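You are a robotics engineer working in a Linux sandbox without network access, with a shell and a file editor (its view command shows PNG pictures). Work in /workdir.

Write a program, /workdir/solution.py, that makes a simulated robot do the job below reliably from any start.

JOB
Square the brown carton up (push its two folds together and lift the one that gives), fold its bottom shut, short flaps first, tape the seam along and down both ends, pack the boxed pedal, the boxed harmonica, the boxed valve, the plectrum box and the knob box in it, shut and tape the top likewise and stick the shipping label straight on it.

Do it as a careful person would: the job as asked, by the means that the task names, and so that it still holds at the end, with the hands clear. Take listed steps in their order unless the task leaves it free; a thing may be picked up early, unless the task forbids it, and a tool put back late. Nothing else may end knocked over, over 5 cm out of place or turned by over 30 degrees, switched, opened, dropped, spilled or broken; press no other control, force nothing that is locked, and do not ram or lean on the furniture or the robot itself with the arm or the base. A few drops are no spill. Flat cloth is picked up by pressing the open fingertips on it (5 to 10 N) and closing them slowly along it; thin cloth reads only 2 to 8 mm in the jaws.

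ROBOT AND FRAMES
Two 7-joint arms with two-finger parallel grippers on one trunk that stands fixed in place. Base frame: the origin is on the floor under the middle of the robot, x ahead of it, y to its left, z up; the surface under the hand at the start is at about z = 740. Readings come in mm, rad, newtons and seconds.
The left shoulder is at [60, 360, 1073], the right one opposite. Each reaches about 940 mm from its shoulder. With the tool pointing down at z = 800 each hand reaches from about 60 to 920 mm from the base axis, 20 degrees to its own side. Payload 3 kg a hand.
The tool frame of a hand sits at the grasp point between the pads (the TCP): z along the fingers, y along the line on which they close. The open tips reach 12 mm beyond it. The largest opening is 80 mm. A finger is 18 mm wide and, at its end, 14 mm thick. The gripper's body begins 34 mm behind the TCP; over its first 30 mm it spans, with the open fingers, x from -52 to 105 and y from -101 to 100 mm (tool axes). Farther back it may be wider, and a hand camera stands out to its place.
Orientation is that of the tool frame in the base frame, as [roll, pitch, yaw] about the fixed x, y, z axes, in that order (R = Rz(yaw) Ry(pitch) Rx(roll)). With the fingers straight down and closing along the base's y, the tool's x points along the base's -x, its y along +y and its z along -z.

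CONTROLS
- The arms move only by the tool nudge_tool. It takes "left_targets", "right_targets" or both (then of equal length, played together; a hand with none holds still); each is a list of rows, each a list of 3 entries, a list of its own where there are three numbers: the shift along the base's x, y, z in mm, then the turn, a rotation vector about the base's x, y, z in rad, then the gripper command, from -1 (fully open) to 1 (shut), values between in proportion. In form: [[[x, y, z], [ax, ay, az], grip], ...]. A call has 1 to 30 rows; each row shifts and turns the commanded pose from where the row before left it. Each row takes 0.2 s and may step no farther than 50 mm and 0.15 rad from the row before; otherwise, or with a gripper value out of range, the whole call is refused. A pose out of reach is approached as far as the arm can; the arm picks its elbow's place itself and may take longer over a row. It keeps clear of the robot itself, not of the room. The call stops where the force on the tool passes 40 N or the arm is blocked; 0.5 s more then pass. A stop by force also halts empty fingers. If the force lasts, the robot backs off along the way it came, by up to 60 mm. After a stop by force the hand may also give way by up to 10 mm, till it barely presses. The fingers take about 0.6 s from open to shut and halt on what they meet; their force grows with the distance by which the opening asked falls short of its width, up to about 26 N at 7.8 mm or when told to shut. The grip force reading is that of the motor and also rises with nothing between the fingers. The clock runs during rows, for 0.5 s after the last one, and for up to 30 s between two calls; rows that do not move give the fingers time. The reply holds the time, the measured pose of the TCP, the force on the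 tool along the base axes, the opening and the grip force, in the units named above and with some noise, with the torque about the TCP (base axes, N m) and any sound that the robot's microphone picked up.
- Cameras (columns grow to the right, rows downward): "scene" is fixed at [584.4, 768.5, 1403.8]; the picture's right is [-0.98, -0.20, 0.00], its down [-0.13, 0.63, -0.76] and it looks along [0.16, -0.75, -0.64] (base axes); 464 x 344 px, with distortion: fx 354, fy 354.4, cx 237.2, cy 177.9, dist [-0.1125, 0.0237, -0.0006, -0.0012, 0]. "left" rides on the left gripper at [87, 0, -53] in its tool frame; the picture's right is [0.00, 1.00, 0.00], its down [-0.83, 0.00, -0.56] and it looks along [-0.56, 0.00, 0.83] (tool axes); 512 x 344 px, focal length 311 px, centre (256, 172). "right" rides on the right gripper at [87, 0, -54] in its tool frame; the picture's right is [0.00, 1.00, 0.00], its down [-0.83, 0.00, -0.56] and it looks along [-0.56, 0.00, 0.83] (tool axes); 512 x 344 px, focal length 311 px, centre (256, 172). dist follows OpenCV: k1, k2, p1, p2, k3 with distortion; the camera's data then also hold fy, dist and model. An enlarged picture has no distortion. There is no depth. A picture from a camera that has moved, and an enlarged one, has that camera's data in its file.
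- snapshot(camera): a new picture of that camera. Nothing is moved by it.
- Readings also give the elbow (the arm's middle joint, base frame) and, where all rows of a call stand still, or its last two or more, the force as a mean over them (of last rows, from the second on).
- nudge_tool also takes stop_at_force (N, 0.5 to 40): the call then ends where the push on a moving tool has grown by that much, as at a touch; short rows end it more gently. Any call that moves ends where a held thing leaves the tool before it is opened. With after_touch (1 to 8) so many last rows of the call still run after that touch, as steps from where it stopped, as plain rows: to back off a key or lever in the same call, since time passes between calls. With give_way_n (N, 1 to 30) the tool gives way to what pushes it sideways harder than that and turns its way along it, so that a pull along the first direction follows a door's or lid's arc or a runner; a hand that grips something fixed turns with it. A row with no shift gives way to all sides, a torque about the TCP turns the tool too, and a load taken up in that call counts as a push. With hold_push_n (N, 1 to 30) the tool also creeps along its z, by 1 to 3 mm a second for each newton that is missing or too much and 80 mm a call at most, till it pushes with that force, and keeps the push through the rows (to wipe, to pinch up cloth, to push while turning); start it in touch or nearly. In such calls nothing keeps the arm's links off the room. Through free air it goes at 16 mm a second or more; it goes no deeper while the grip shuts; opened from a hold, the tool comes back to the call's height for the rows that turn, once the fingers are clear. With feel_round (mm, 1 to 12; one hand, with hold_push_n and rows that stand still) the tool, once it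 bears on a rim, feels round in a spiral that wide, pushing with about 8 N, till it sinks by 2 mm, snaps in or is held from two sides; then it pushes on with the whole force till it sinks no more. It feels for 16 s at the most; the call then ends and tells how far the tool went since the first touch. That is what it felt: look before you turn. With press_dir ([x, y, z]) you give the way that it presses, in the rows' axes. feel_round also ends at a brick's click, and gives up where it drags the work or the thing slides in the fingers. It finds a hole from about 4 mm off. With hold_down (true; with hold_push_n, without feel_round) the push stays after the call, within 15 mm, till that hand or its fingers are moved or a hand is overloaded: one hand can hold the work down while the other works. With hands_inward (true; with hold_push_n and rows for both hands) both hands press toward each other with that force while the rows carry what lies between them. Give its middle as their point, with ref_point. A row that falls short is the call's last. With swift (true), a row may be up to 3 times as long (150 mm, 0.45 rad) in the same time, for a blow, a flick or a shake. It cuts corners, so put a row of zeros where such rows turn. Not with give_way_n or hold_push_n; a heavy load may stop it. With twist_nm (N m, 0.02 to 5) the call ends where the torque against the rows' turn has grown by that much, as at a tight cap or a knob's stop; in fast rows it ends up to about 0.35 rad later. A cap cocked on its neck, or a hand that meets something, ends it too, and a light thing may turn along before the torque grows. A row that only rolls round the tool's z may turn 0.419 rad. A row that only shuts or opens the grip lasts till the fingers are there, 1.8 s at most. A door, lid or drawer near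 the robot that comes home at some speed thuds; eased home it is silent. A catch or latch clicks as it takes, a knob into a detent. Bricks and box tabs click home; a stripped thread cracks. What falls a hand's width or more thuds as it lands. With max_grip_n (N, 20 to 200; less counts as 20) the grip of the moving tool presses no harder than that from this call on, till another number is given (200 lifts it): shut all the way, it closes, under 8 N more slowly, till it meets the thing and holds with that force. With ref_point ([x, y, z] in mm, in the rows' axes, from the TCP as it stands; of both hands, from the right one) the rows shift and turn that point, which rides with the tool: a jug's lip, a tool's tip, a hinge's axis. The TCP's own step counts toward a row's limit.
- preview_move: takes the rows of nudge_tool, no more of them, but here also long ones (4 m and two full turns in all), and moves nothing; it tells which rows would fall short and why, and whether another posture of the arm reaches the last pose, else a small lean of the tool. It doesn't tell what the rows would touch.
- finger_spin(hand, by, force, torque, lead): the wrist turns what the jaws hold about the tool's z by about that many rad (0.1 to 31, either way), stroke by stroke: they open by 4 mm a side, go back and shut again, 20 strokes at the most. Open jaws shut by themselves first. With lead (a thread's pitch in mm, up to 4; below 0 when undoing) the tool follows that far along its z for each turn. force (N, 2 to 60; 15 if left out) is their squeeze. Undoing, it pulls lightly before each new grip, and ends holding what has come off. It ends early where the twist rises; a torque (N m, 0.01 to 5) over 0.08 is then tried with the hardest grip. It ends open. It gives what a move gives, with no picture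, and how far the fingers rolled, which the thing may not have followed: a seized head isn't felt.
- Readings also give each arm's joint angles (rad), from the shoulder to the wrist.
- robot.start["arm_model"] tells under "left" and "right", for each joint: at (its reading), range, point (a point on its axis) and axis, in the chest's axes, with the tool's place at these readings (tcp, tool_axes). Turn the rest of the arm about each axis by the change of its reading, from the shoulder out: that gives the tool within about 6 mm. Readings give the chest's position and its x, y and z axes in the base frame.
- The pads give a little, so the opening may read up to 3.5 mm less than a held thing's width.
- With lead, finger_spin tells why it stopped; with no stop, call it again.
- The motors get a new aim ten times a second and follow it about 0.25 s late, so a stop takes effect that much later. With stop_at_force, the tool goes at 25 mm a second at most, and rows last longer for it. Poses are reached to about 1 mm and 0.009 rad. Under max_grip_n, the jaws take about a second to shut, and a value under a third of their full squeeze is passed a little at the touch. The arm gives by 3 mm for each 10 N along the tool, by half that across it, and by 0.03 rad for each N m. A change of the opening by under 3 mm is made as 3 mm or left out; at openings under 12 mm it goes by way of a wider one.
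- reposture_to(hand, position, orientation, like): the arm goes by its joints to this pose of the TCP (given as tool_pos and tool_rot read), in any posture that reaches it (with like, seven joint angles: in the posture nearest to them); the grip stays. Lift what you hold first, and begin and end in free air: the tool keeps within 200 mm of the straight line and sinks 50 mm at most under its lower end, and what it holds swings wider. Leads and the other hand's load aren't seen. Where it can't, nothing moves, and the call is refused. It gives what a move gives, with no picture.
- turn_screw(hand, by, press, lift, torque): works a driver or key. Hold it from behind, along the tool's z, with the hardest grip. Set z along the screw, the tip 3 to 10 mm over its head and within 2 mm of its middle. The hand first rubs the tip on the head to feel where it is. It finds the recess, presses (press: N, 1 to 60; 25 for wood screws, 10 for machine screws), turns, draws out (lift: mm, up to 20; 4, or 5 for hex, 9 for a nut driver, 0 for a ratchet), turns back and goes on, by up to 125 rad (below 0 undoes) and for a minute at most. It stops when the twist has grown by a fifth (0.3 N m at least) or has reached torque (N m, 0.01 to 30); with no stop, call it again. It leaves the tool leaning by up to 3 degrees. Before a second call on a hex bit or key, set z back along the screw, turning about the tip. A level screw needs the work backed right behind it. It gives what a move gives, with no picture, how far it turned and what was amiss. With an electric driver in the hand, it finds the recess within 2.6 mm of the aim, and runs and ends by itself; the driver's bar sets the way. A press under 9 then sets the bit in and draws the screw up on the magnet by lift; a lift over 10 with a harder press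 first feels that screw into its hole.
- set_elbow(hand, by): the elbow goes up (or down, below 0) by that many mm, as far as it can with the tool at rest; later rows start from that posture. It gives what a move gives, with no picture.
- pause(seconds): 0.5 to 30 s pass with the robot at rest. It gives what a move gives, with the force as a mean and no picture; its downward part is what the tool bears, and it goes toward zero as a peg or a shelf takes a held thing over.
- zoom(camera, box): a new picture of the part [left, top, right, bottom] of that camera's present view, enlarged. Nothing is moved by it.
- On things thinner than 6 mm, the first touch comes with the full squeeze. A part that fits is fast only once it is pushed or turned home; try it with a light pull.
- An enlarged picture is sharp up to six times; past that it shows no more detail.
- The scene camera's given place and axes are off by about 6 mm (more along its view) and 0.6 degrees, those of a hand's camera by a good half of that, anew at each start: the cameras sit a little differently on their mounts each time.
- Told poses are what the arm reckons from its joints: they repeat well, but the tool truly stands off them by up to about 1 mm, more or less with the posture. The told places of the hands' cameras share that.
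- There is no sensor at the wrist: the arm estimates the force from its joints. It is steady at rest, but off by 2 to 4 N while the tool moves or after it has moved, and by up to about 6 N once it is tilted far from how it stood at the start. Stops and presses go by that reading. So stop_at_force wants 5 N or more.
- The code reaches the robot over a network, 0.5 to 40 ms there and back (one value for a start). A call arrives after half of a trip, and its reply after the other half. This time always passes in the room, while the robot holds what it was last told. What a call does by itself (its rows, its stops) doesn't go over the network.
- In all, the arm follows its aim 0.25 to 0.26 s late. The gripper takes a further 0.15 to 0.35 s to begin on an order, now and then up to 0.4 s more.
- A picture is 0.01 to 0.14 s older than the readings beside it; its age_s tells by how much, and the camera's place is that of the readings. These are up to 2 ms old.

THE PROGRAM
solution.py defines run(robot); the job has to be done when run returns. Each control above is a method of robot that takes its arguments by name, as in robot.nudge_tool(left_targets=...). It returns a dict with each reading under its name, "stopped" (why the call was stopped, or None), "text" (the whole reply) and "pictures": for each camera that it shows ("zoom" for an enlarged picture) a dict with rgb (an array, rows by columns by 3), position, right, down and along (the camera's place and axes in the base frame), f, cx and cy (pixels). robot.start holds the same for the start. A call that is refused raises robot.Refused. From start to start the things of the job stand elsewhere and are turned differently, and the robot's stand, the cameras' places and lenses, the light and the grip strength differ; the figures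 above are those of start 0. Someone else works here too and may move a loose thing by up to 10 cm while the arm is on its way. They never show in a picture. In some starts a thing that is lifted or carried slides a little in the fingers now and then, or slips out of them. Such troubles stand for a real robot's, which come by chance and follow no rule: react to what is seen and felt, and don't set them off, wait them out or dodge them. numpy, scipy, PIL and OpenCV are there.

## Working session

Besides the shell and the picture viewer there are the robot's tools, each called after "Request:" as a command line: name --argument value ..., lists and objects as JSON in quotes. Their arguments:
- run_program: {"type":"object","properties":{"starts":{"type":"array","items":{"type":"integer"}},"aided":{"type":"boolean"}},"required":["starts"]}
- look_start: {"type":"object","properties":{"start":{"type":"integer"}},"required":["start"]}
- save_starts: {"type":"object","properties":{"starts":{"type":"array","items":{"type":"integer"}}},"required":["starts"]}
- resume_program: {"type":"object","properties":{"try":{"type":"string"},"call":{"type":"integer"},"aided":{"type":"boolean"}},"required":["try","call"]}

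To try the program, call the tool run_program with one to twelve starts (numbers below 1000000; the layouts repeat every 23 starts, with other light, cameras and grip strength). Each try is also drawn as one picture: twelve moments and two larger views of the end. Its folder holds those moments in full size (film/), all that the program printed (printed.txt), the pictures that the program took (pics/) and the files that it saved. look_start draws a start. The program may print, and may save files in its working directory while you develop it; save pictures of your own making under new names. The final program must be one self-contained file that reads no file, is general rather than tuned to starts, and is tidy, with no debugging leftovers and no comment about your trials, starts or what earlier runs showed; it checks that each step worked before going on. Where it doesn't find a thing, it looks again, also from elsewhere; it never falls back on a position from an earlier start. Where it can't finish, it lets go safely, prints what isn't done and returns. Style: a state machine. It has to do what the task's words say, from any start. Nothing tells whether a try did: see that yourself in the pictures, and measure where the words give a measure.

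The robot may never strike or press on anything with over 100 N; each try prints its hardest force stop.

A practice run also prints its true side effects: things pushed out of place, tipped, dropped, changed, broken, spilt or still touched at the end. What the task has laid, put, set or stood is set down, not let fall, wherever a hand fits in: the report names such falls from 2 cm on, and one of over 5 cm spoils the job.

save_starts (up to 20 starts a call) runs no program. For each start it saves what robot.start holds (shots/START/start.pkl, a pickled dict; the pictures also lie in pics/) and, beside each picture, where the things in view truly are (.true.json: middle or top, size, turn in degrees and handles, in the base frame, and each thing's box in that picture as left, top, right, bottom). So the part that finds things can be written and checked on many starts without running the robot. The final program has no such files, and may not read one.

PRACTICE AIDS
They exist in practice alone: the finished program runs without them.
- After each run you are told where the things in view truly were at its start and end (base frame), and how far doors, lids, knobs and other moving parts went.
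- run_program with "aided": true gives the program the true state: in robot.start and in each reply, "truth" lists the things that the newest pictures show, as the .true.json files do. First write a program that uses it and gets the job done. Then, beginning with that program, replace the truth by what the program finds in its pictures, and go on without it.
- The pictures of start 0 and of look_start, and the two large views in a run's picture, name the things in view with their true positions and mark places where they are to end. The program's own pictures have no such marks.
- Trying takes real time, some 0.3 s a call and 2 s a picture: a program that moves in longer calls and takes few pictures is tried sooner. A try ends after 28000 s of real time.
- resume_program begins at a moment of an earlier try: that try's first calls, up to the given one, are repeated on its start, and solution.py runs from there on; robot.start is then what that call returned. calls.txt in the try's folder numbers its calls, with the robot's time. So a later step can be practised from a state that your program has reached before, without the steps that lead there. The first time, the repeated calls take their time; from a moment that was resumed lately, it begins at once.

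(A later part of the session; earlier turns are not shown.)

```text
truly, at the start (base frame, mm): brown carton middle [655.0, 58.0, 742.0], turned -83.0 degrees; boxed pedal middle [629.0, 279.0, 764.0], turned 103.0 degrees; brown carton inside top [611.0, 52.0, 818.0], turned -83.0 degrees; boxed harmonica middle [707.0, 296.0, 757.0], turned 103.0 degrees; boxed valve middle [775.0, 312.0, 759.0], turned 103.0 degrees; plectrum box middle [853.0, 286.0, 756.0], turned 103.0 degrees; knob box middle [834.0, 368.0, 758.0], turned 103.0 degrees; shipping label middle [688.0, -456.0, 815.0], turned -96.0 degrees; brown carton back bottom flap middle [586.0, -102.0, 751.0], turned to 0.0 degrees (shut 90.0, open 0.0); brown carton back wall middle [674.0, -91.0, 751.0], turned to 178.0 degrees (shut 90.0, open 0.0); red tape gun middle [681.0, -283.0, 769.0], turned 0.0 degrees; brown carton back top flap middle [762.0, -80.0, 751.0], turned to 0.0 degrees (shut 90.0, open 0.0); brown carton front bottom flap middle [567.0, 46.0, 742.0], turned to 0.0 degrees (shut 90.0, open 0.0); brown carton left bottom flap middle [567.0, 82.0, 748.0], turned to 0.0 degrees (shut 90.0, open 0.0); brown carton left wall middle [651.0, 92.0, 748.0], turned to 2.0 degrees (shut 90.0, open 0.0); goods board middle [736.0, 303.0, 744.0], turned 103.0 degrees
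truly, at the end (base frame, mm): brown carton middle [522.0, 18.0, 866.0], turned -40.0 degrees; boxed pedal middle [629.0, 279.0, 764.0], turned 103.0 degrees; brown carton inside top [571.0, 78.0, 911.0], turned -40.0 degrees; boxed harmonica middle [707.0, 296.0, 757.0], turned 103.0 degrees; boxed valve middle [775.0, 312.0, 759.0], turned 103.0 degrees; plectrum box middle [853.0, 286.0, 756.0], turned 103.0 degrees; knob box middle [834.0, 368.0, 758.0], turned 103.0 degrees; shipping label middle [688.0, -456.0, 815.0], turned -96.0 degrees; brown carton left bottom flap middle [516.0, 123.0, 912.0], turned to 91.7 degrees (shut 90.0, open 0.0); brown carton left wall middle [487.0, 148.0, 866.0], turned to 88.4 degrees (shut 90.0, open 0.0); brown carton back bottom flap middle [604.0, 111.0, 941.0], turned to 52.0 degrees (shut 90.0, open 0.0); label feeder middle [714.0, -459.0, 777.0], turned -96.0 degrees; brown carton back wall middle [623.0, 134.0, 866.0], turned to 91.6 degrees (shut 90.0, open 0.0); kitchen scale tare button middle [794.0, 595.0, 899.0], slid to -0.0 (shut 0.0, open 2.0); brown carton left top flap middle [487.0, 148.0, 782.0], turned to 0.0 degrees (shut 90.0, open 0.0); moisture meter middle [169.0, -668.0, 873.0], turned 170.0 degrees
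truly, parts that move: brown carton back bottom flap turns from 90 (shut) to 0 (open) degrees: 0 at the start, -93.5 to 90.4 on the way, 52 at the end; brown carton back wall turns from 90 (shut) to 0 (open) degrees: 178 at the start, 45 to 178 on the way, 91.6 at the end; brown carton back top flap turns from 90 (shut) to 0 (open) degrees: 0 at the start, -1.1 to 1.1 on the way, 1 at the end; brown carton front bottom flap turns from 90 (shut) to 0 (open) degrees: 0 at the start, -94.3 to 90.4 on the way, -35.5 at the end; brown carton left bottom flap turns from 90 (shut) to 0 (open) degrees: 0 at the start, -0.1 to 151.8 on the way, 91.7 at the end; brown carton left wall turns from 90 (shut) to 0 (open) degrees: 2 at the start, 2 to 135 on the way, 88.4 at the end; kitchen scale tare button slides from 0 (shut) to 2 (open) mm: -0 at the start, -0 to -0 on the way, -0 at the end; brown carton left top flap turns from 90 (shut) to 0 (open) degrees: 0 at the start, 0 to 0 on the way, 0 at the end
tape: the held thing left the tool (made)
tape: the held thing left the tool (made)
tape: the roller does not meet the carton
check_tape: the carton is not to be seen as it should stand
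check_tape: the carton is not to be seen as it should stand
Not done: tape the bottom, turn the carton upright, pack the boxed pedal, pack the boxed harmonica, pack the boxed valve, pack the plectrum box, pack the knob box, fold the top, tape the top, stick the label on, put the tape gun back

start 58: the program ran to its end; ended at 1663 s after 761 calls; force stops 0; side effects: order pedal was dropped, not set down; order harp was dropped, not set down; boxed pedal was let fall 10 cm into its place; boxed harmonica was let fall 11 cm into its place; picture: runs/072_start58/film.png
truly, at the start (base frame, mm): brown carton middle [703.0, -59.0, 742.0], turned -114.0 degrees; boxed pedal middle [820.0, 224.0, 764.0], turned -90.0 degrees; brown carton inside top [662.0, -41.0, 818.0], turned -114.0 degrees; boxed harmonica middle [740.0, 224.0, 757.0], turned -90.0 degrees; boxed valve middle [670.0, 223.0, 759.0], turned -90.0 degrees; plectrum box middle [600.0, 265.0, 756.0], turned -90.0 degrees; knob box middle [600.0, 181.0, 758.0], turned -90.0 degrees; shipping label middle [724.0, -541.0, 815.0], turned -104.0 degrees; brown carton back bottom flap middle [561.0, -161.0, 751.0], turned to 0.0 degrees (shut 90.0, open 0.0); brown carton back wall middle [642.0, -196.0, 751.0], turned to 178.0 degrees (shut 90.0, open 0.0); brown carton back top flap middle [723.0, -232.0, 751.0], turned to 0.0 degrees (shut 90.0, open 0.0); brown carton front bottom flap middle [621.0, -23.0, 742.0], turned to 0.0 degrees (shut 90.0, open 0.0); red tape gun middle [720.0, -390.0, 769.0], turned 0.0 degrees; brown carton left bottom flap middle [639.0, 7.0, 748.0], turned to 0.0 degrees (shut 90.0, open 0.0); brown carton left wall middle [717.0, -27.0, 748.0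], turned to 2.0 degrees (shut 90.0, open 0.0); goods board middle [710.0, 224.0, 744.0], turned -90.0 degrees
truly, at the end (base frame, mm): brown carton middle [661.0, -175.0, 792.0], turned -179.0 degrees; shipping label middle [659.0, -60.0, 845.0], turned -89.0 degrees; kitchen scale tare button middle [794.0, 495.0, 899.0], slid to -0.0 (shut 0.0, open 2.0); red tape gun middle [710.0, -368.0, 769.0], turned 0.0 degrees; brown carton front top flap middle [660.0, -137.0, 843.0], turned to 90.2 degrees (shut 90.0, open 0.0); brown carton right top flap middle [588.0, -101.0, 838.0], turned to 91.7 degrees (shut 90.0, open 0.0); label feeder middle [749.0, -547.0, 777.0], turned -104.0 degrees; brown carton right wall middle [549.0, -100.0, 792.0], turned to 91.6 degrees (shut 90.0, open 0.0); goods board middle [710.0, 224.0, 744.0], turned -90.0 degrees; kitchen scale middle [880.0, 550.0, 889.0], turned -90.0 degrees
truly, parts that move: brown carton back bottom flap turns from 90 (shut) to 0 (open) degrees: 0 at the start, -93.3 to 90.3 on the way, 90 at the end; brown carton back wall turns from 90 (shut) to 0 (open) degrees: 178 at the start, 45 to 178 on the way, 88.4 at the end; brown carton back top flap turns from 90 (shut) to 0 (open) degrees: 0 at the start, -93.9 to 90.4 on the way, 90.2 at the end; brown carton front bottom flap turns from 90 (shut) to 0 (open) degrees: 0 at the start, -94.3 to 90.3 on the way, 90 at the end; brown carton left bottom flap turns from 90 (shut) to 0 (open) degrees: 0 at the start, -0.1 to 150.2 on the way, 89.7 at the end; brown carton left wall turns from 90 (shut) to 0 (open) degrees: 2 at the start, 2 to 135 on the way, 91.6 at the end; kitchen scale tare button slides from 0 (shut) to 2 (open) mm: -0 at the start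, -0 to -0 on the way, -0 at the end; brown carton left top flap turns from 90 (shut) to 0 (open) degrees: 0 at the start, -70.6 to 140.4 on the way, 89.9 at the end
stow: the held thing left the tool (made)
stow: the held thing left the tool (made)
return_gun: the held thing left the tool (made)
The carton is packed, taped and labelled.

start 59: the program ran to its end; ended at 1171 s after 585 calls; force stops 0; side effects: order gun on the floor; picture: runs/072_start59/film.png
truly, at the start (base frame, mm): brown carton middle [734.0, 6.0, 742.0], turned -107.0 degrees; boxed pedal middle [681.0, 239.0, 764.0], turned 97.0 degrees; brown carton inside top [692.0, 19.0, 818.0], turned -107.0 degrees; boxed harmonica middle [760.0, 248.0, 757.0], turned 97.0 degrees; boxed valve middle [830.0, 257.0, 759.0], turned 97.0 degrees; plectrum box middle [904.0, 224.0, 756.0], turned 97.0 degrees; knob box middle [894.0, 307.0, 758.0], turned 97.0 degrees; shipping label middle [704.0, -489.0, 815.0], turned -118.0 degrees; brown carton right bottom flap middle [599.0, -146.0, 744.0], turned to -0.0 degrees (shut 90.0, open 0.0); brown carton back bottom flap middle [606.0, -111.0, 751.0], turned to 0.0 degrees (shut 90.0, open 0.0); brown carton right wall middle [680.0, -171.0, 744.0], turned to 2.0 degrees (shut 90.0, open 0.0); brown carton back wall middle [691.0, -137.0, 751.0], turned to 178.0 degrees (shut 90.0, open 0.0); brown carton left bottom flap middle [663.0, 65.0, 748.0], turned to 0.0 degrees (shut 90.0, open 0.0); brown carton back top flap middle [776.0, -163.0, 751.0], turned to 0.0 degrees (shut 90.0, open 0.0); goods board middle [790.0, 252.0, 744.0], turned 97.0 degrees; brown carton front bottom flap middle [649.0, 32.0, 742.0],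 turned to 0.0 degrees (shut 90.0, open 0.0)
truly, at the end (base frame, mm): brown carton middle [671.0, -100.0, 866.0], turned -4.0 degrees; boxed pedal middle [681.0, 239.0, 764.0], turned 97.0 degrees; brown carton inside top [676.0, -23.0, 911.0], turned -4.0 degrees; boxed harmonica middle [760.0, 248.0, 757.0], turned 97.0 degrees; boxed valve middle [830.0, 257.0, 759.0], turned 97.0 degrees; plectrum box middle [904.0, 224.0, 756.0], turned 97.0 degrees; knob box middle [894.0, 307.0, 758.0], turned 97.0 degrees; shipping label middle [704.0, -489.0, 815.0], turned -118.0 degrees; cress seedling middle [550.0, -720.0, 913.0], turned 80.0 degrees; label feeder middle [727.0, -501.0, 777.0], turned -118.0 degrees; brown carton front bottom flap middle [673.0, -62.0, 917.0], turned to 90.3 degrees (shut 90.0, open 0.0); brown carton left bottom flap middle [601.0, -17.0, 912.0], turned to 91.9 degrees (shut 90.0, open 0.0)
truly, parts that move: brown carton right bottom flap turns from 90 (shut) to 0 (open) degrees: -0 at the start, -0 to 142.6 on the way, 90.9 at the end; brown carton back bottom flap turns from 90 (shut) to 0 (open) degrees: 0 at the start, -94.1 to 90.4 on the way, 90.4 at the end; brown carton right wall turns from 90 (shut) to 0 (open) degrees: 2 at the start, 2 to 92.4 on the way, 91.1 at the end; brown carton back wall turns from 90 (shut) to 0 (open) degrees: 178 at the start, 45 to 178 on the way, 88.9 at the end; brown carton left bottom flap turns from 90 (shut) to 0 (open) degrees: 0 at the start, 0 to 151.9 on the way, 91.9 at the end; brown carton back top flap turns from 90 (shut) to 0 (open) degrees: 0 at the start, 0 to 1.3 on the way, 1.3 at the end; brown carton front bottom flap turns from 90 (shut) to 0 (open) degrees: 0 at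 the start, -94.6 to 90.4 on the way, 90.3 at the end; kitchen scale tare button slides from 0 (shut) to 2 (open) mm: -0 at the start, -0 to -0 on the way, -0 at the end
tape: the held thing left the tool (made)
tape: the held thing left the tool (made)
rescue_gun: the tape gun is not to be seen on the table
rescue_gun: the tape gun is not to be seen on the table
rescue_gun: the tape gun is not to be seen on the table
rescue_gun: the tape gun is not to be seen on the table
rescue_gun: the tape gun is not to be seen on the table
rescue_gun: the tape gun is not to be seen on the table
rescue_gun: the tape gun is not to be seen on the table
rescue_gun: the tape gun is not to be seen on the table
rescue_gun: the tape gun is not to be seen on the table
rescue_gun: the tape gun is not to be seen on the table
rescue_gun: the tape gun is not to be seen on the table
rescue_gun: the tape gun is not to be seen on the table
Not done: turn the carton upright, pack the boxed pedal, pack the boxed harmonica, pack the boxed valve, pack the plectrum box, pack the knob box, fold the top, tape the top, stick the label on, put the tape gun back

start 62: the program ran to its end; ended at 1062 s after 523 calls; force stops 0; side effects: order gun on the floor; picture: runs/072_start62/film.png
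truly, at the start (base frame, mm): brown carton middle [664.0, -42.0, 742.0], turned -95.0 degrees; boxed pedal middle [866.0, 195.0, 764.0], turned -92.0 degrees; brown carton inside top [620.0, -38.0, 818.0], turned -95.0 degrees; boxed harmonica middle [786.0, 199.0, 757.0], turned -92.0 degrees; boxed valve middle [716.0, 202.0, 759.0], turned -92.0 degrees; plectrum box middle [648.0, 247.0, 756.0], turned -92.0 degrees; knob box middle [644.0, 163.0, 758.0], turned -92.0 degrees; shipping label middle [736.0, -565.0, 815.0], turned -82.0 degrees; brown carton back bottom flap middle [563.0, -184.0, 751.0], turned to 0.0 degrees (shut 90.0, open 0.0); brown carton back wall middle [651.0, -191.0, 751.0], turned to 178.0 degrees (shut 90.0, open 0.0); goods board middle [756.0, 200.0, 744.0], turned -92.0 degrees; red tape gun middle [711.0, -388.0, 769.0], turned -8.0 degrees; brown carton back top flap middle [740.0, -199.0, 751.0], turned to 0.0 degrees (shut 90.0, open 0.0); kitchen scale middle [880.0, 550.0, 889.0], turned -90.0 degrees; brown carton front bottom flap middle [576.0, -34.0, 742.0], turned to 0.0 degrees (shut 90.0, open 0.0); brown carton left bottom flap middle [583.0, 0.0, 748.0], turned to 0.0 degrees (shut 90.0, open 0.0)
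truly, at the end (base frame, mm): brown carton middle [652.0, -151.0, 866.0], turned -5.0 degrees; boxed pedal middle [866.0, 195.0, 764.0], turned -92.0 degrees; brown carton inside top [660.0, -74.0, 911.0], turned -5.0 degrees; boxed harmonica middle [786.0, 199.0, 757.0], turned -92.0 degrees; boxed valve middle [716.0, 202.0, 759.0], turned -92.0 degrees; plectrum box middle [648.0, 247.0, 756.0], turned -92.0 degrees; knob box middle [644.0, 163.0, 758.0], turned -92.0 degrees; shipping label middle [736.0, -565.0, 815.0], turned -82.0 degrees; brown carton front bottom flap middle [656.0, -113.0, 917.0], turned to 90.2 degrees (shut 90.0, open 0.0); cress seedling middle [500.0, -770.0, 913.0], turned 80.0 degrees; brown carton left bottom flap middle [584.0, -66.0, 913.0], turned to 90.0 degrees (shut 90.0, open 0.0); brown carton left wall middle [546.0, -64.0, 866.0], turned to 91.4 degrees (shut 90.0, open 0.0); label feeder middle [762.0, -561.0, 777.0], turned -82.0 degrees; brown carton front top flap middle [652.0, -151.0, 778.0], turned to 0.4 degrees (shut 90.0, open 0.0); kitchen scale middle [880.0, 550.0, 889.0], turned -90.0 degrees; brown carton back bottom flap middle [659.0, -36.0, 917.0], turned to 90.3 degrees (shut 90.0, open 0.0)
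truly, parts that move: brown carton back bottom flap turns from 90 (shut) to 0 (open) degrees: 0 at the start, -92.9 to 90.3 on the way, 90.3 at the end; brown carton back wall turns from 90 (shut) to 0 (open) degrees: 178 at the start, 45 to 178 on the way, 88.6 at the end; brown carton back top flap turns from 90 (shut) to 0 (open) degrees: 0 at the start, 0 to 1.7 on the way, 1.7 at the end; brown carton front bottom flap turns from 90 (shut) to 0 (open) degrees: 0 at the start, -94.1 to 90.3 on the way, 90.2 at the end; brown carton left bottom flap turns from 90 (shut) to 0 (open) degrees: 0 at the start, -0.2 to 145.8 on the way, 90 at the end; brown carton left wall turns from 90 (shut) to 0 (open) degrees: 2 at the start, 2 to 135 on the way, 91.4 at the end; brown carton left top flap turns from 90 (shut) to 0 (open) degrees: 0 at the start, 0 to 0 on the way, 0 at the end; brown carton front top flap turns from 90 (shut) to 0 (open) degrees: 0 at the start, 0 to 1.2 on the way, 0.4 at the end
tape: the held thing left the tool (made)
tape: the held thing left the tool (made)
rescue_gun: the tape gun is not to be seen on the table
rescue_gun: the tape gun is not to be seen on the table
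rescue_gun: the tape gun is not to be seen on the table
rescue_gun: the tape gun is not to be seen on the table
rescue_gun: the tape gun is not to be seen on the table
rescue_gun: the tape gun is not to be seen on the table
rescue_gun: the tape gun is not to be seen on the table
rescue_gun: the tape gun is not to be seen on the table
rescue_gun: the tape gun is not to be seen on the table
rescue_gun: the tape gun is not to be seen on the table
rescue_gun: the tape gun is not to be seen on the table
rescue_gun: the tape gun is not to be seen on the table
Not done: turn the carton upright, pack the boxed pedal, pack the boxed harmonica, pack the boxed valve, pack the plectrum box, pack the knob box, fold the top, tape the top, stick the label on, put the tape gun back

start 65: the program ran to its end; ended at 1737 s after 810 calls; force stops 0; side effects: order pedal was dropped, not set down; boxed pedal was let fall 8 cm into its place; picture: runs/072_start65/film.png
truly, at the start (base frame, mm): brown carton middle [728.0, 106.0, 742.0], turned -93.0 degrees; boxed pedal middle [837.0, 327.0, 764.0], turned -99.0 degrees; brown carton inside top [683.0, 108.0, 818.0], turned -93.0 degrees; boxed harmonica middle [758.0, 340.0, 757.0], turned -99.0 degrees; boxed valve middle [689.0, 351.0, 759.0], turned -99.0 degrees; plectrum box middle [626.0, 404.0, 756.0], turned -99.0 degrees; knob box middle [613.0, 321.0, 758.0], turned -99.0 degrees; shipping label middle [817.0, -418.0, 815.0], turned -68.0 degrees; brown carton back bottom flap middle [630.0, -39.0, 751.0], turned to 0.0 degrees (shut 90.0, open 0.0); brown carton right bottom flap middle [632.0, -74.0, 744.0], turned to -0.0 degrees (shut 90.0, open 0.0); brown carton front bottom flap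 middle [639.0, 111.0, 742.0], turned to 0.0 degrees (shut 90.0, open 0.0); brown carton back wall middle [719.0, -44.0, 751.0], turned to 178.0 degrees (shut 90.0, open 0.0); brown carton left bottom flap middle [645.0, 146.0, 748.0], turned to 0.0 degrees (shut 90.0, open 0.0); brown carton left wall middle [730.0, 141.0, 748.0], turned to 2.0 degrees (shut 90.0, open 0.0); brown carton back top flap middle [807.0, -49.0, 751.0], turned to 0.0 degrees (shut 90.0, open 0.0); goods board middle [728.0, 345.0, 744.0], turned -99.0 degrees
truly, at the end (base frame, mm): brown carton middle [650.0, -94.0, 792.0], turned 174.0 degrees; shipping label middle [665.0, 20.0, 845.0], turned -96.0 degrees; cress seedling middle [551.0, -620.0, 913.0], turned 79.0 degrees; goods board middle [728.0, 345.0, 744.0], turned -99.0 degrees; heated propagator warmth selector middle [750.0, -721.0, 894.0], turned to 0.0 degrees (shut 0.0, open 150.0)
truly, parts that move: brown carton back bottom flap turns from 90 (shut) to 0 (open) degrees: 0 at the start, -94.1 to 90.4 on the way, 90 at the end; brown carton right bottom flap turns from 90 (shut) to 0 (open) degrees: -0 at the start, -0 to 142.9 on the way, 89.7 at the end; brown carton front bottom flap turns from 90 (shut) to 0 (open) degrees: 0 at the start, -93.9 to 90.3 on the way, 90 at the end; brown carton back wall turns from 90 (shut) to 0 (open) degrees: 178 at the start, 45 to 178 on the way, 88.5 at the end; brown carton left bottom flap turns from 90 (shut) to 0 (open) degrees: 0 at the start, 0 to 150.4 on the way, 89.7 at the end; brown carton left wall turns from 90 (shut) to 0 (open) degrees: 2 at the start, 2 to 135 on the way, 91.5 at the end; brown carton back top flap turns from 90 (shut) to 0 (open) degrees: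 0 at the start, -93.5 to 90.4 on the way, 90.2 at the end; heated propagator warmth selector turns from 0 (shut) to 150 (open) degrees: 0 at the start, 0 to 0 on the way, 0 at the end
return_gun: the held thing left the tool (made)
stow: the held thing left the tool (made)
stow: stopped in row 15 (left hand): the held thing left the tool; the commanded pose is now the measured one
pick: the boxed valve has been moved
The carton is packed, taped and labelled.

start 67: the program ran to its end; ended at 1374 s after 664 calls; force stops 0; side effects: order pedal was dropped, not set down; boxed pedal was let fall 9 cm into its place; picture: runs/072_start67/film.png
truly, at the start (base frame, mm): brown carton middle [691.0, -43.0, 742.0], turned -76.0 degrees; boxed pedal middle [842.0, 182.0, 764.0], turned -90.0 degrees; brown carton inside top [647.0, -54.0, 818.0], turned -76.0 degrees; boxed harmonica middle [762.0, 182.0, 757.0], turned -90.0 degrees; boxed valve middle [692.0, 183.0, 759.0], turned -90.0 degrees; plectrum box middle [622.0, 226.0, 756.0], turned -90.0 degrees; knob box middle [621.0, 142.0, 758.0], turned -90.0 degrees; shipping label middle [752.0, -567.0, 815.0], turned -77.0 degrees; brown carton back bottom flap middle [640.0, -210.0, 751.0], turned to 0.0 degrees (shut 90.0, open 0.0); brown carton back wall middle [727.0, -188.0, 751.0], turned to 178.0 degrees (shut 90.0, open 0.0); brown carton front bottom flap middle [604.0, -64.0, 742.0], turned to 0.0 degrees (shut 90.0, open 0.0); brown carton left bottom flap middle [600.0, -29.0, 748.0], turned to 0.0 degrees (shut 90.0, open 0.0); brown carton left wall middle [682.0, -9.0, 748.0], turned to 2.0 degrees (shut 90.0, open 0.0); brown carton back top flap middle [813.0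, -167.0, 751.0], turned to 0.0 degrees (shut 90.0, open 0.0); red tape gun middle [727.0, -390.0, 769.0], turned -6.0 degrees; brown carton front top flap middle [777.0, -21.0, 742.0], turned to 0.0 degrees (shut 90.0, open 0.0)
truly, at the end (base frame, mm): brown carton middle [650.0, -152.0, 792.0], turned 174.0 degrees; boxed pedal middle [821.0, 181.0, 764.0], turned -90.0 degrees; boxed harmonica middle [762.0, 183.0, 757.0], turned -90.0 degrees; boxed valve middle [692.0, 183.0, 759.0], turned -90.0 degrees; shipping label middle [752.0, -567.0, 815.0], turned -77.0 degrees; brown carton front top flap middle [647.0, -183.0, 865.0], turned to -55.6 degrees (shut 90.0, open 0.0); kitchen scale tare button middle [794.0, 495.0, 899.0], slid to -0.0 (shut 0.0, open 2.0); cress seedling middle [500.0, -770.0, 913.0], turned 80.0 degrees; red tape gun middle [729.0, -390.0, 769.0], turned -5.0 degrees; label feeder middle [777.0, -561.0, 777.0], turned -77.0 degrees; kitchen scale middle [880.0, 550.0, 889.0], turned -90.0 degrees
truly, parts that move: brown carton back bottom flap turns from 90 (shut) to 0 (open) degrees: 0 at the start, -93.7 to 90.4 on the way, 90 at the end; brown carton back wall turns from 90 (shut) to 0 (open) degrees: 178 at the start, 45 to 178 on the way, 88.9 at the end; brown carton front bottom flap turns from 90 (shut) to 0 (open) degrees: 0 at the start, -94.7 to 90.3 on the way, 90.1 at the end; brown carton left bottom flap turns from 90 (shut) to 0 (open) degrees: 0 at the start, -0.1 to 146 on the way, 89.8 at the end; brown carton left wall turns from 90 (shut) to 0 (open) degrees: 2 at the start, 2 to 135 on the way, 91.1 at the end; brown carton back top flap turns from 90 (shut) to 0 (open) degrees: 0 at the start, -93.9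 to 1.4 on the way, -55.3 at the end; brown carton front top flap turns from 90 (shut) to 0 (open) degrees: 0 at the start, -94.5 to 1.5 on the way, -55.6 at the end; kitchen scale tare button slides from 0 (shut) to 2 (open) mm: -0 at the start, -0 to -0 on the way, -0 at the end
tape: the held thing left the tool (made)
return_gun: the held thing left the tool (made)
stow: the held thing left the tool (made)
stow: the held thing left the tool (made)
pick: the boxed pedal is not between the fingers
pick: the boxed pedal is not between the fingers
pick: the boxed pedal is not between the fingers
pick: the boxed pedal is not between the fingers
pick: the boxed pedal is not between the fingers
pick: the boxed pedal is not between the fingers
pick: the boxed pedal is not between the fingers
pick: the boxed pedal is not between the fingers
pick: the boxed pedal is not between the fingers
pick: the boxed pedal is not between the fingers
Not done: pack the boxed pedal, pack the boxed harmonica, pack the boxed valve, pack the plectrum box, pack the knob box, fold the top, tape the top, stick the label on
```

```bash
cd /workdir; ls runs | tail -30; for d in runs/072_*; do echo "== $d"; grep -E "DROP|SETBACK" $d/log.txt | cut -c1-220; done
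```

```text
070_start10
070_start13
070_start16
070_start19
070_start2
070_start9
071_start25
071_start26
071_start27
071_start28
071_start30
071_start31
071_start32
071_start34
071_start36
071_start37
071_start38
071_start40
072_start46
072_start47
072_start48
072_start50
072_start53
072_start55
072_start56
072_start58
072_start59
072_start62
072_start65
072_start67
== runs/072_start46
DROP tape row 10 of 29 696,-258,918 o 0.0
SETBACK [221] tape: the held thing left the tool (made)
DROP stow row 7 of 9 665,-6.4,810 o 0.0
SETBACK [448] stow: the held thing left the tool (made)
DROP stow row 1 of 3 794,295,774 o 29.2
SETBACK [483] stow: the held thing left the tool (made)
DROP stow row 20 of 26 659,22,954 o 0.0
SETBACK [589] stow: the held thing left the tool (made)
SETBACK [699] tape: the long flaps do not come down level
SETBACK [741] tape: the long flaps do not come down level
SETBACK [803] tape: the long flaps do not come down level
SETBACK [846] tape: the long flaps do not come down level
== runs/072_start47
DROP tape row 11 of 16 574,-183,1006 o 37.5
SETBACK [246] tape: the held thing left the tool (made)
DROP stow row 18 of 23 662,10,955 o 0.0
SETBACK [454] stow: the held thing left the tool (made)
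SETBACK [636] tape: the long flaps do not come down level
SETBACK [678] tape: the long flaps do not come down level
SETBACK [738] tape: the long flaps do not come down level
SETBACK [780] tape: the long flaps do not come down level
== runs/072_start48
DROP tape row 8 of 16 496,-144,1017 o 0.0
SETBACK [267] tape: the held thing left the tool (made)
SETBACK [310] rescue_gun: the tape gun is not to be seen on the table
SETBACK [327] rescue_gun: the tape gun is not to be seen on the table
SETBACK [344] rescue_gun: the tape gun is not to be seen on the table
SETBACK [361] rescue_gun: the tape gun is not to be seen on the table
SETBACK [378] rescue_gun: the tape gun is not to be seen on the table
SETBACK [395] rescue_gun: the tape gun is not to be seen on the table
SETBACK [412] rescue_gun: the tape gun is not to be seen on the table
SETBACK [430] rescue_gun: the tape gun is not to be seen on the table
SETBACK [447] rescue_gun: the tape gun is not to be seen on the table
SETBACK [464] rescue_gun: the tape gun is not to be seen on the table
SETBACK [481] rescue_gun: the tape gun is not to be seen on the table
SETBACK [498] rescue_gun: the tape gun is not to be seen on the table
== runs/072_start50
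DROP tape row 10 of 29 666,-165,919 o 0.0
SETBACK [238] tape: the held thing left the tool (made)
SETBACK [276] topple_gun: there is no room to lay the gun over
SETBACK [293] topple_gun: there is no room to lay the gun over
SETBACK [311] topple_gun: there is no room to lay the gun over
SETBACK [328] topple_gun: there is no room to lay the gun over
== runs/072_start53
DROP tape row 11 of 29 657,-276,930 o 0.0
SETBACK [219] tape: the held thing left the tool (made)
DROP stow row 11 of 22 678,152,955 o 0.0
SETBACK [573] stow: the held thing left the tool (made)
DROP stow row 3 of 4 664,9.9,849 o 0.0
SETBACK [671] stow: the held thing left the tool (made)
DROP tape row 13 of 29 660,-261,948 o 0.0
SETBACK [747] tape: the held thing left the tool (made)
SETBACK [789] topple_gun: stopped in row 13 (right hand): the force on the tool passed its limit at 40 N (the readings are from after the stop); the commanded pose is now the measured one
SETBACK [841] topple_gun: there is no room to lay the gun over
SETBACK [859] topple_gun: there is no room to lay the gun over
== runs/072_start55
DROP return_gun row 6 of 16 669,-184,953 o 0.0
SETBACK [260] return_gun: the held thing left the tool (made)
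DROP stow row 2 of 27 825,386,845 o 0.0
SETBACK [388] stow: the held thing left the tool (made)
DROP stow row 3 of 26 702,396,869 o 0.0
SETBACK [482] stow: the held thing left the tool (made)
DROP stow row 17 of 29 646,197,954 o 0.0
SETBACK [550] stow: the held thing left the tool (made)
SETBACK [626] stow: stopped in row 8 (left hand): the force on the tool passed its limit at 42 N (the readings are from after the stop); the commanded pose is now the measured one
== runs/072_start56
DROP tape row 29 of 29 810,-38,1024 o 22.1
SETBACK [198] tape: the held thing left the tool (made)
DROP tape row 1 of 29 645,-300,788 o 21.8
SETBACK [278] tape: the held thing left the tool (made)
SETBACK [371] tape: the roller does not meet the carton
SETBACK [402] check_tape: the carton is not to be seen as it should stand
SETBACK [421] check_tape: the carton is not to be seen as it should stand
== runs/072_start58
DROP stow row 24 of 24 661,-61,875 o 0.0
SETBACK [387] stow: the held thing left the tool (made)
DROP stow row 17 of 23 671,-14,955 o 0.0
SETBACK [423] stow: the held thing left the tool (made)
DROP return_gun row 13 of 16 680,-338,925 o 0.0
SETBACK [651] return_gun: the held thing left the tool (made)
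== runs/072_start59
DROP tape row 21 of 29 772,-193,1007 o 22.1
SETBACK [232] tape: the held thing left the tool (made)
DROP tape row 3 of 16 415,-67,1008 o 0.0
SETBACK [350] tape: the held thing left the tool (made)
SETBACK [394] rescue_gun: the tape gun is not to be seen on the table
SETBACK [412] rescue_gun: the tape gun is not to be seen on the table
SETBACK [429] rescue_gun: the tape gun is not to be seen on the table
SETBACK [446] rescue_gun: the tape gun is not to be seen on the table
SETBACK [463] rescue_gun: the tape gun is not to be seen on the table
SETBACK [480] rescue_gun: the tape gun is not to be seen on the table
SETBACK [497] rescue_gun: the tape gun is not to be seen on the table
SETBACK [514] rescue_gun: the tape gun is not to be seen on the table
SETBACK [532] rescue_gun: the tape gun is not to be seen on the table
SETBACK [550] rescue_gun: the tape gun is not to be seen on the table
SETBACK [567] rescue_gun: the tape gun is not to be seen on the table
SETBACK [584] rescue_gun: the tape gun is not to be seen on the table
== runs/072_start62
DROP tape row 1 of 29 678,-403,790 o 22.0
SETBACK [194] tape: the held thing left the tool (made)
DROP tape row 2 of 16 382,-87,1004 o 0.0
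SETBACK [288] tape: the held thing left the tool (made)
SETBACK [333] rescue_gun: the tape gun is not to be seen on the table
SETBACK [350] rescue_gun: the tape gun is not to be seen on the table
SETBACK [367] rescue_gun: the tape gun is not to be seen on the table
SETBACK [384] rescue_gun: the tape gun is not to be seen on the table
SETBACK [401] rescue_gun: the tape gun is not to be seen on the table
SETBACK [418] rescue_gun: the tape gun is not to be seen on the table
SETBACK [435] rescue_gun: the tape gun is not to be seen on the table
SETBACK [452] rescue_gun: the tape gun is not to be seen on the table
SETBACK [469] rescue_gun: the tape gun is not to be seen on the table
SETBACK [486] rescue_gun: the tape gun is not to be seen on the table
SETBACK [503] rescue_gun: the tape gun is not to be seen on the table
SETBACK [522] rescue_gun: the tape gun is not to be seen on the table
== runs/072_start65
DROP return_gun row 6 of 16 702,-227,954 o 0.0
SETBACK [250] return_gun: the held thing left the tool (made)
DROP stow row 25 of 25 662,-7.0,875 o 0.0
SETBACK [431] stow: the held thing left the tool (made)
SETBACK [465] stow: stopped in row 15 (left hand): the held thing left the tool; the commanded pose is now the measured one
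SETBACK [523] pick: the boxed valve has been moved
== runs/072_start67
DROP tape row 17 of 29 683,-289,977 o 22.4
SETBACK [198] tape: the held thing left the tool (made)
DROP return_gun row 15 of 18 674,-373,871 o 0.0
SETBACK [205] return_gun: the held thing left the tool (made)
DROP stow row 3 of 22 802,182,870 o 0.0
SETBACK [428] stow: the held thing left the tool (made)
DROP stow row 1 of 22 796,184,832 o 0.0
SETBACK [452] stow: the held thing left the tool (made)
SETBACK [479] pick: the boxed pedal is not between the fingers
SETBACK [500] pick: the boxed pedal is not between the fingers
SETBACK [520] pick: the boxed pedal is not between the fingers
SETBACK [540] pick: the boxed pedal is not between the fingers
SETBACK [561] pick: the boxed pedal is not between the fingers
SETBACK [581] pick: the boxed pedal is not between the fingers
SETBACK [602] pick: the boxed pedal is not between the fingers
SETBACK [622] pick: the boxed pedal is not between the fingers
SETBACK [642] pick: the boxed pedal is not between the fingers
SETBACK [662] pick: the boxed pedal is not between the fingers
```

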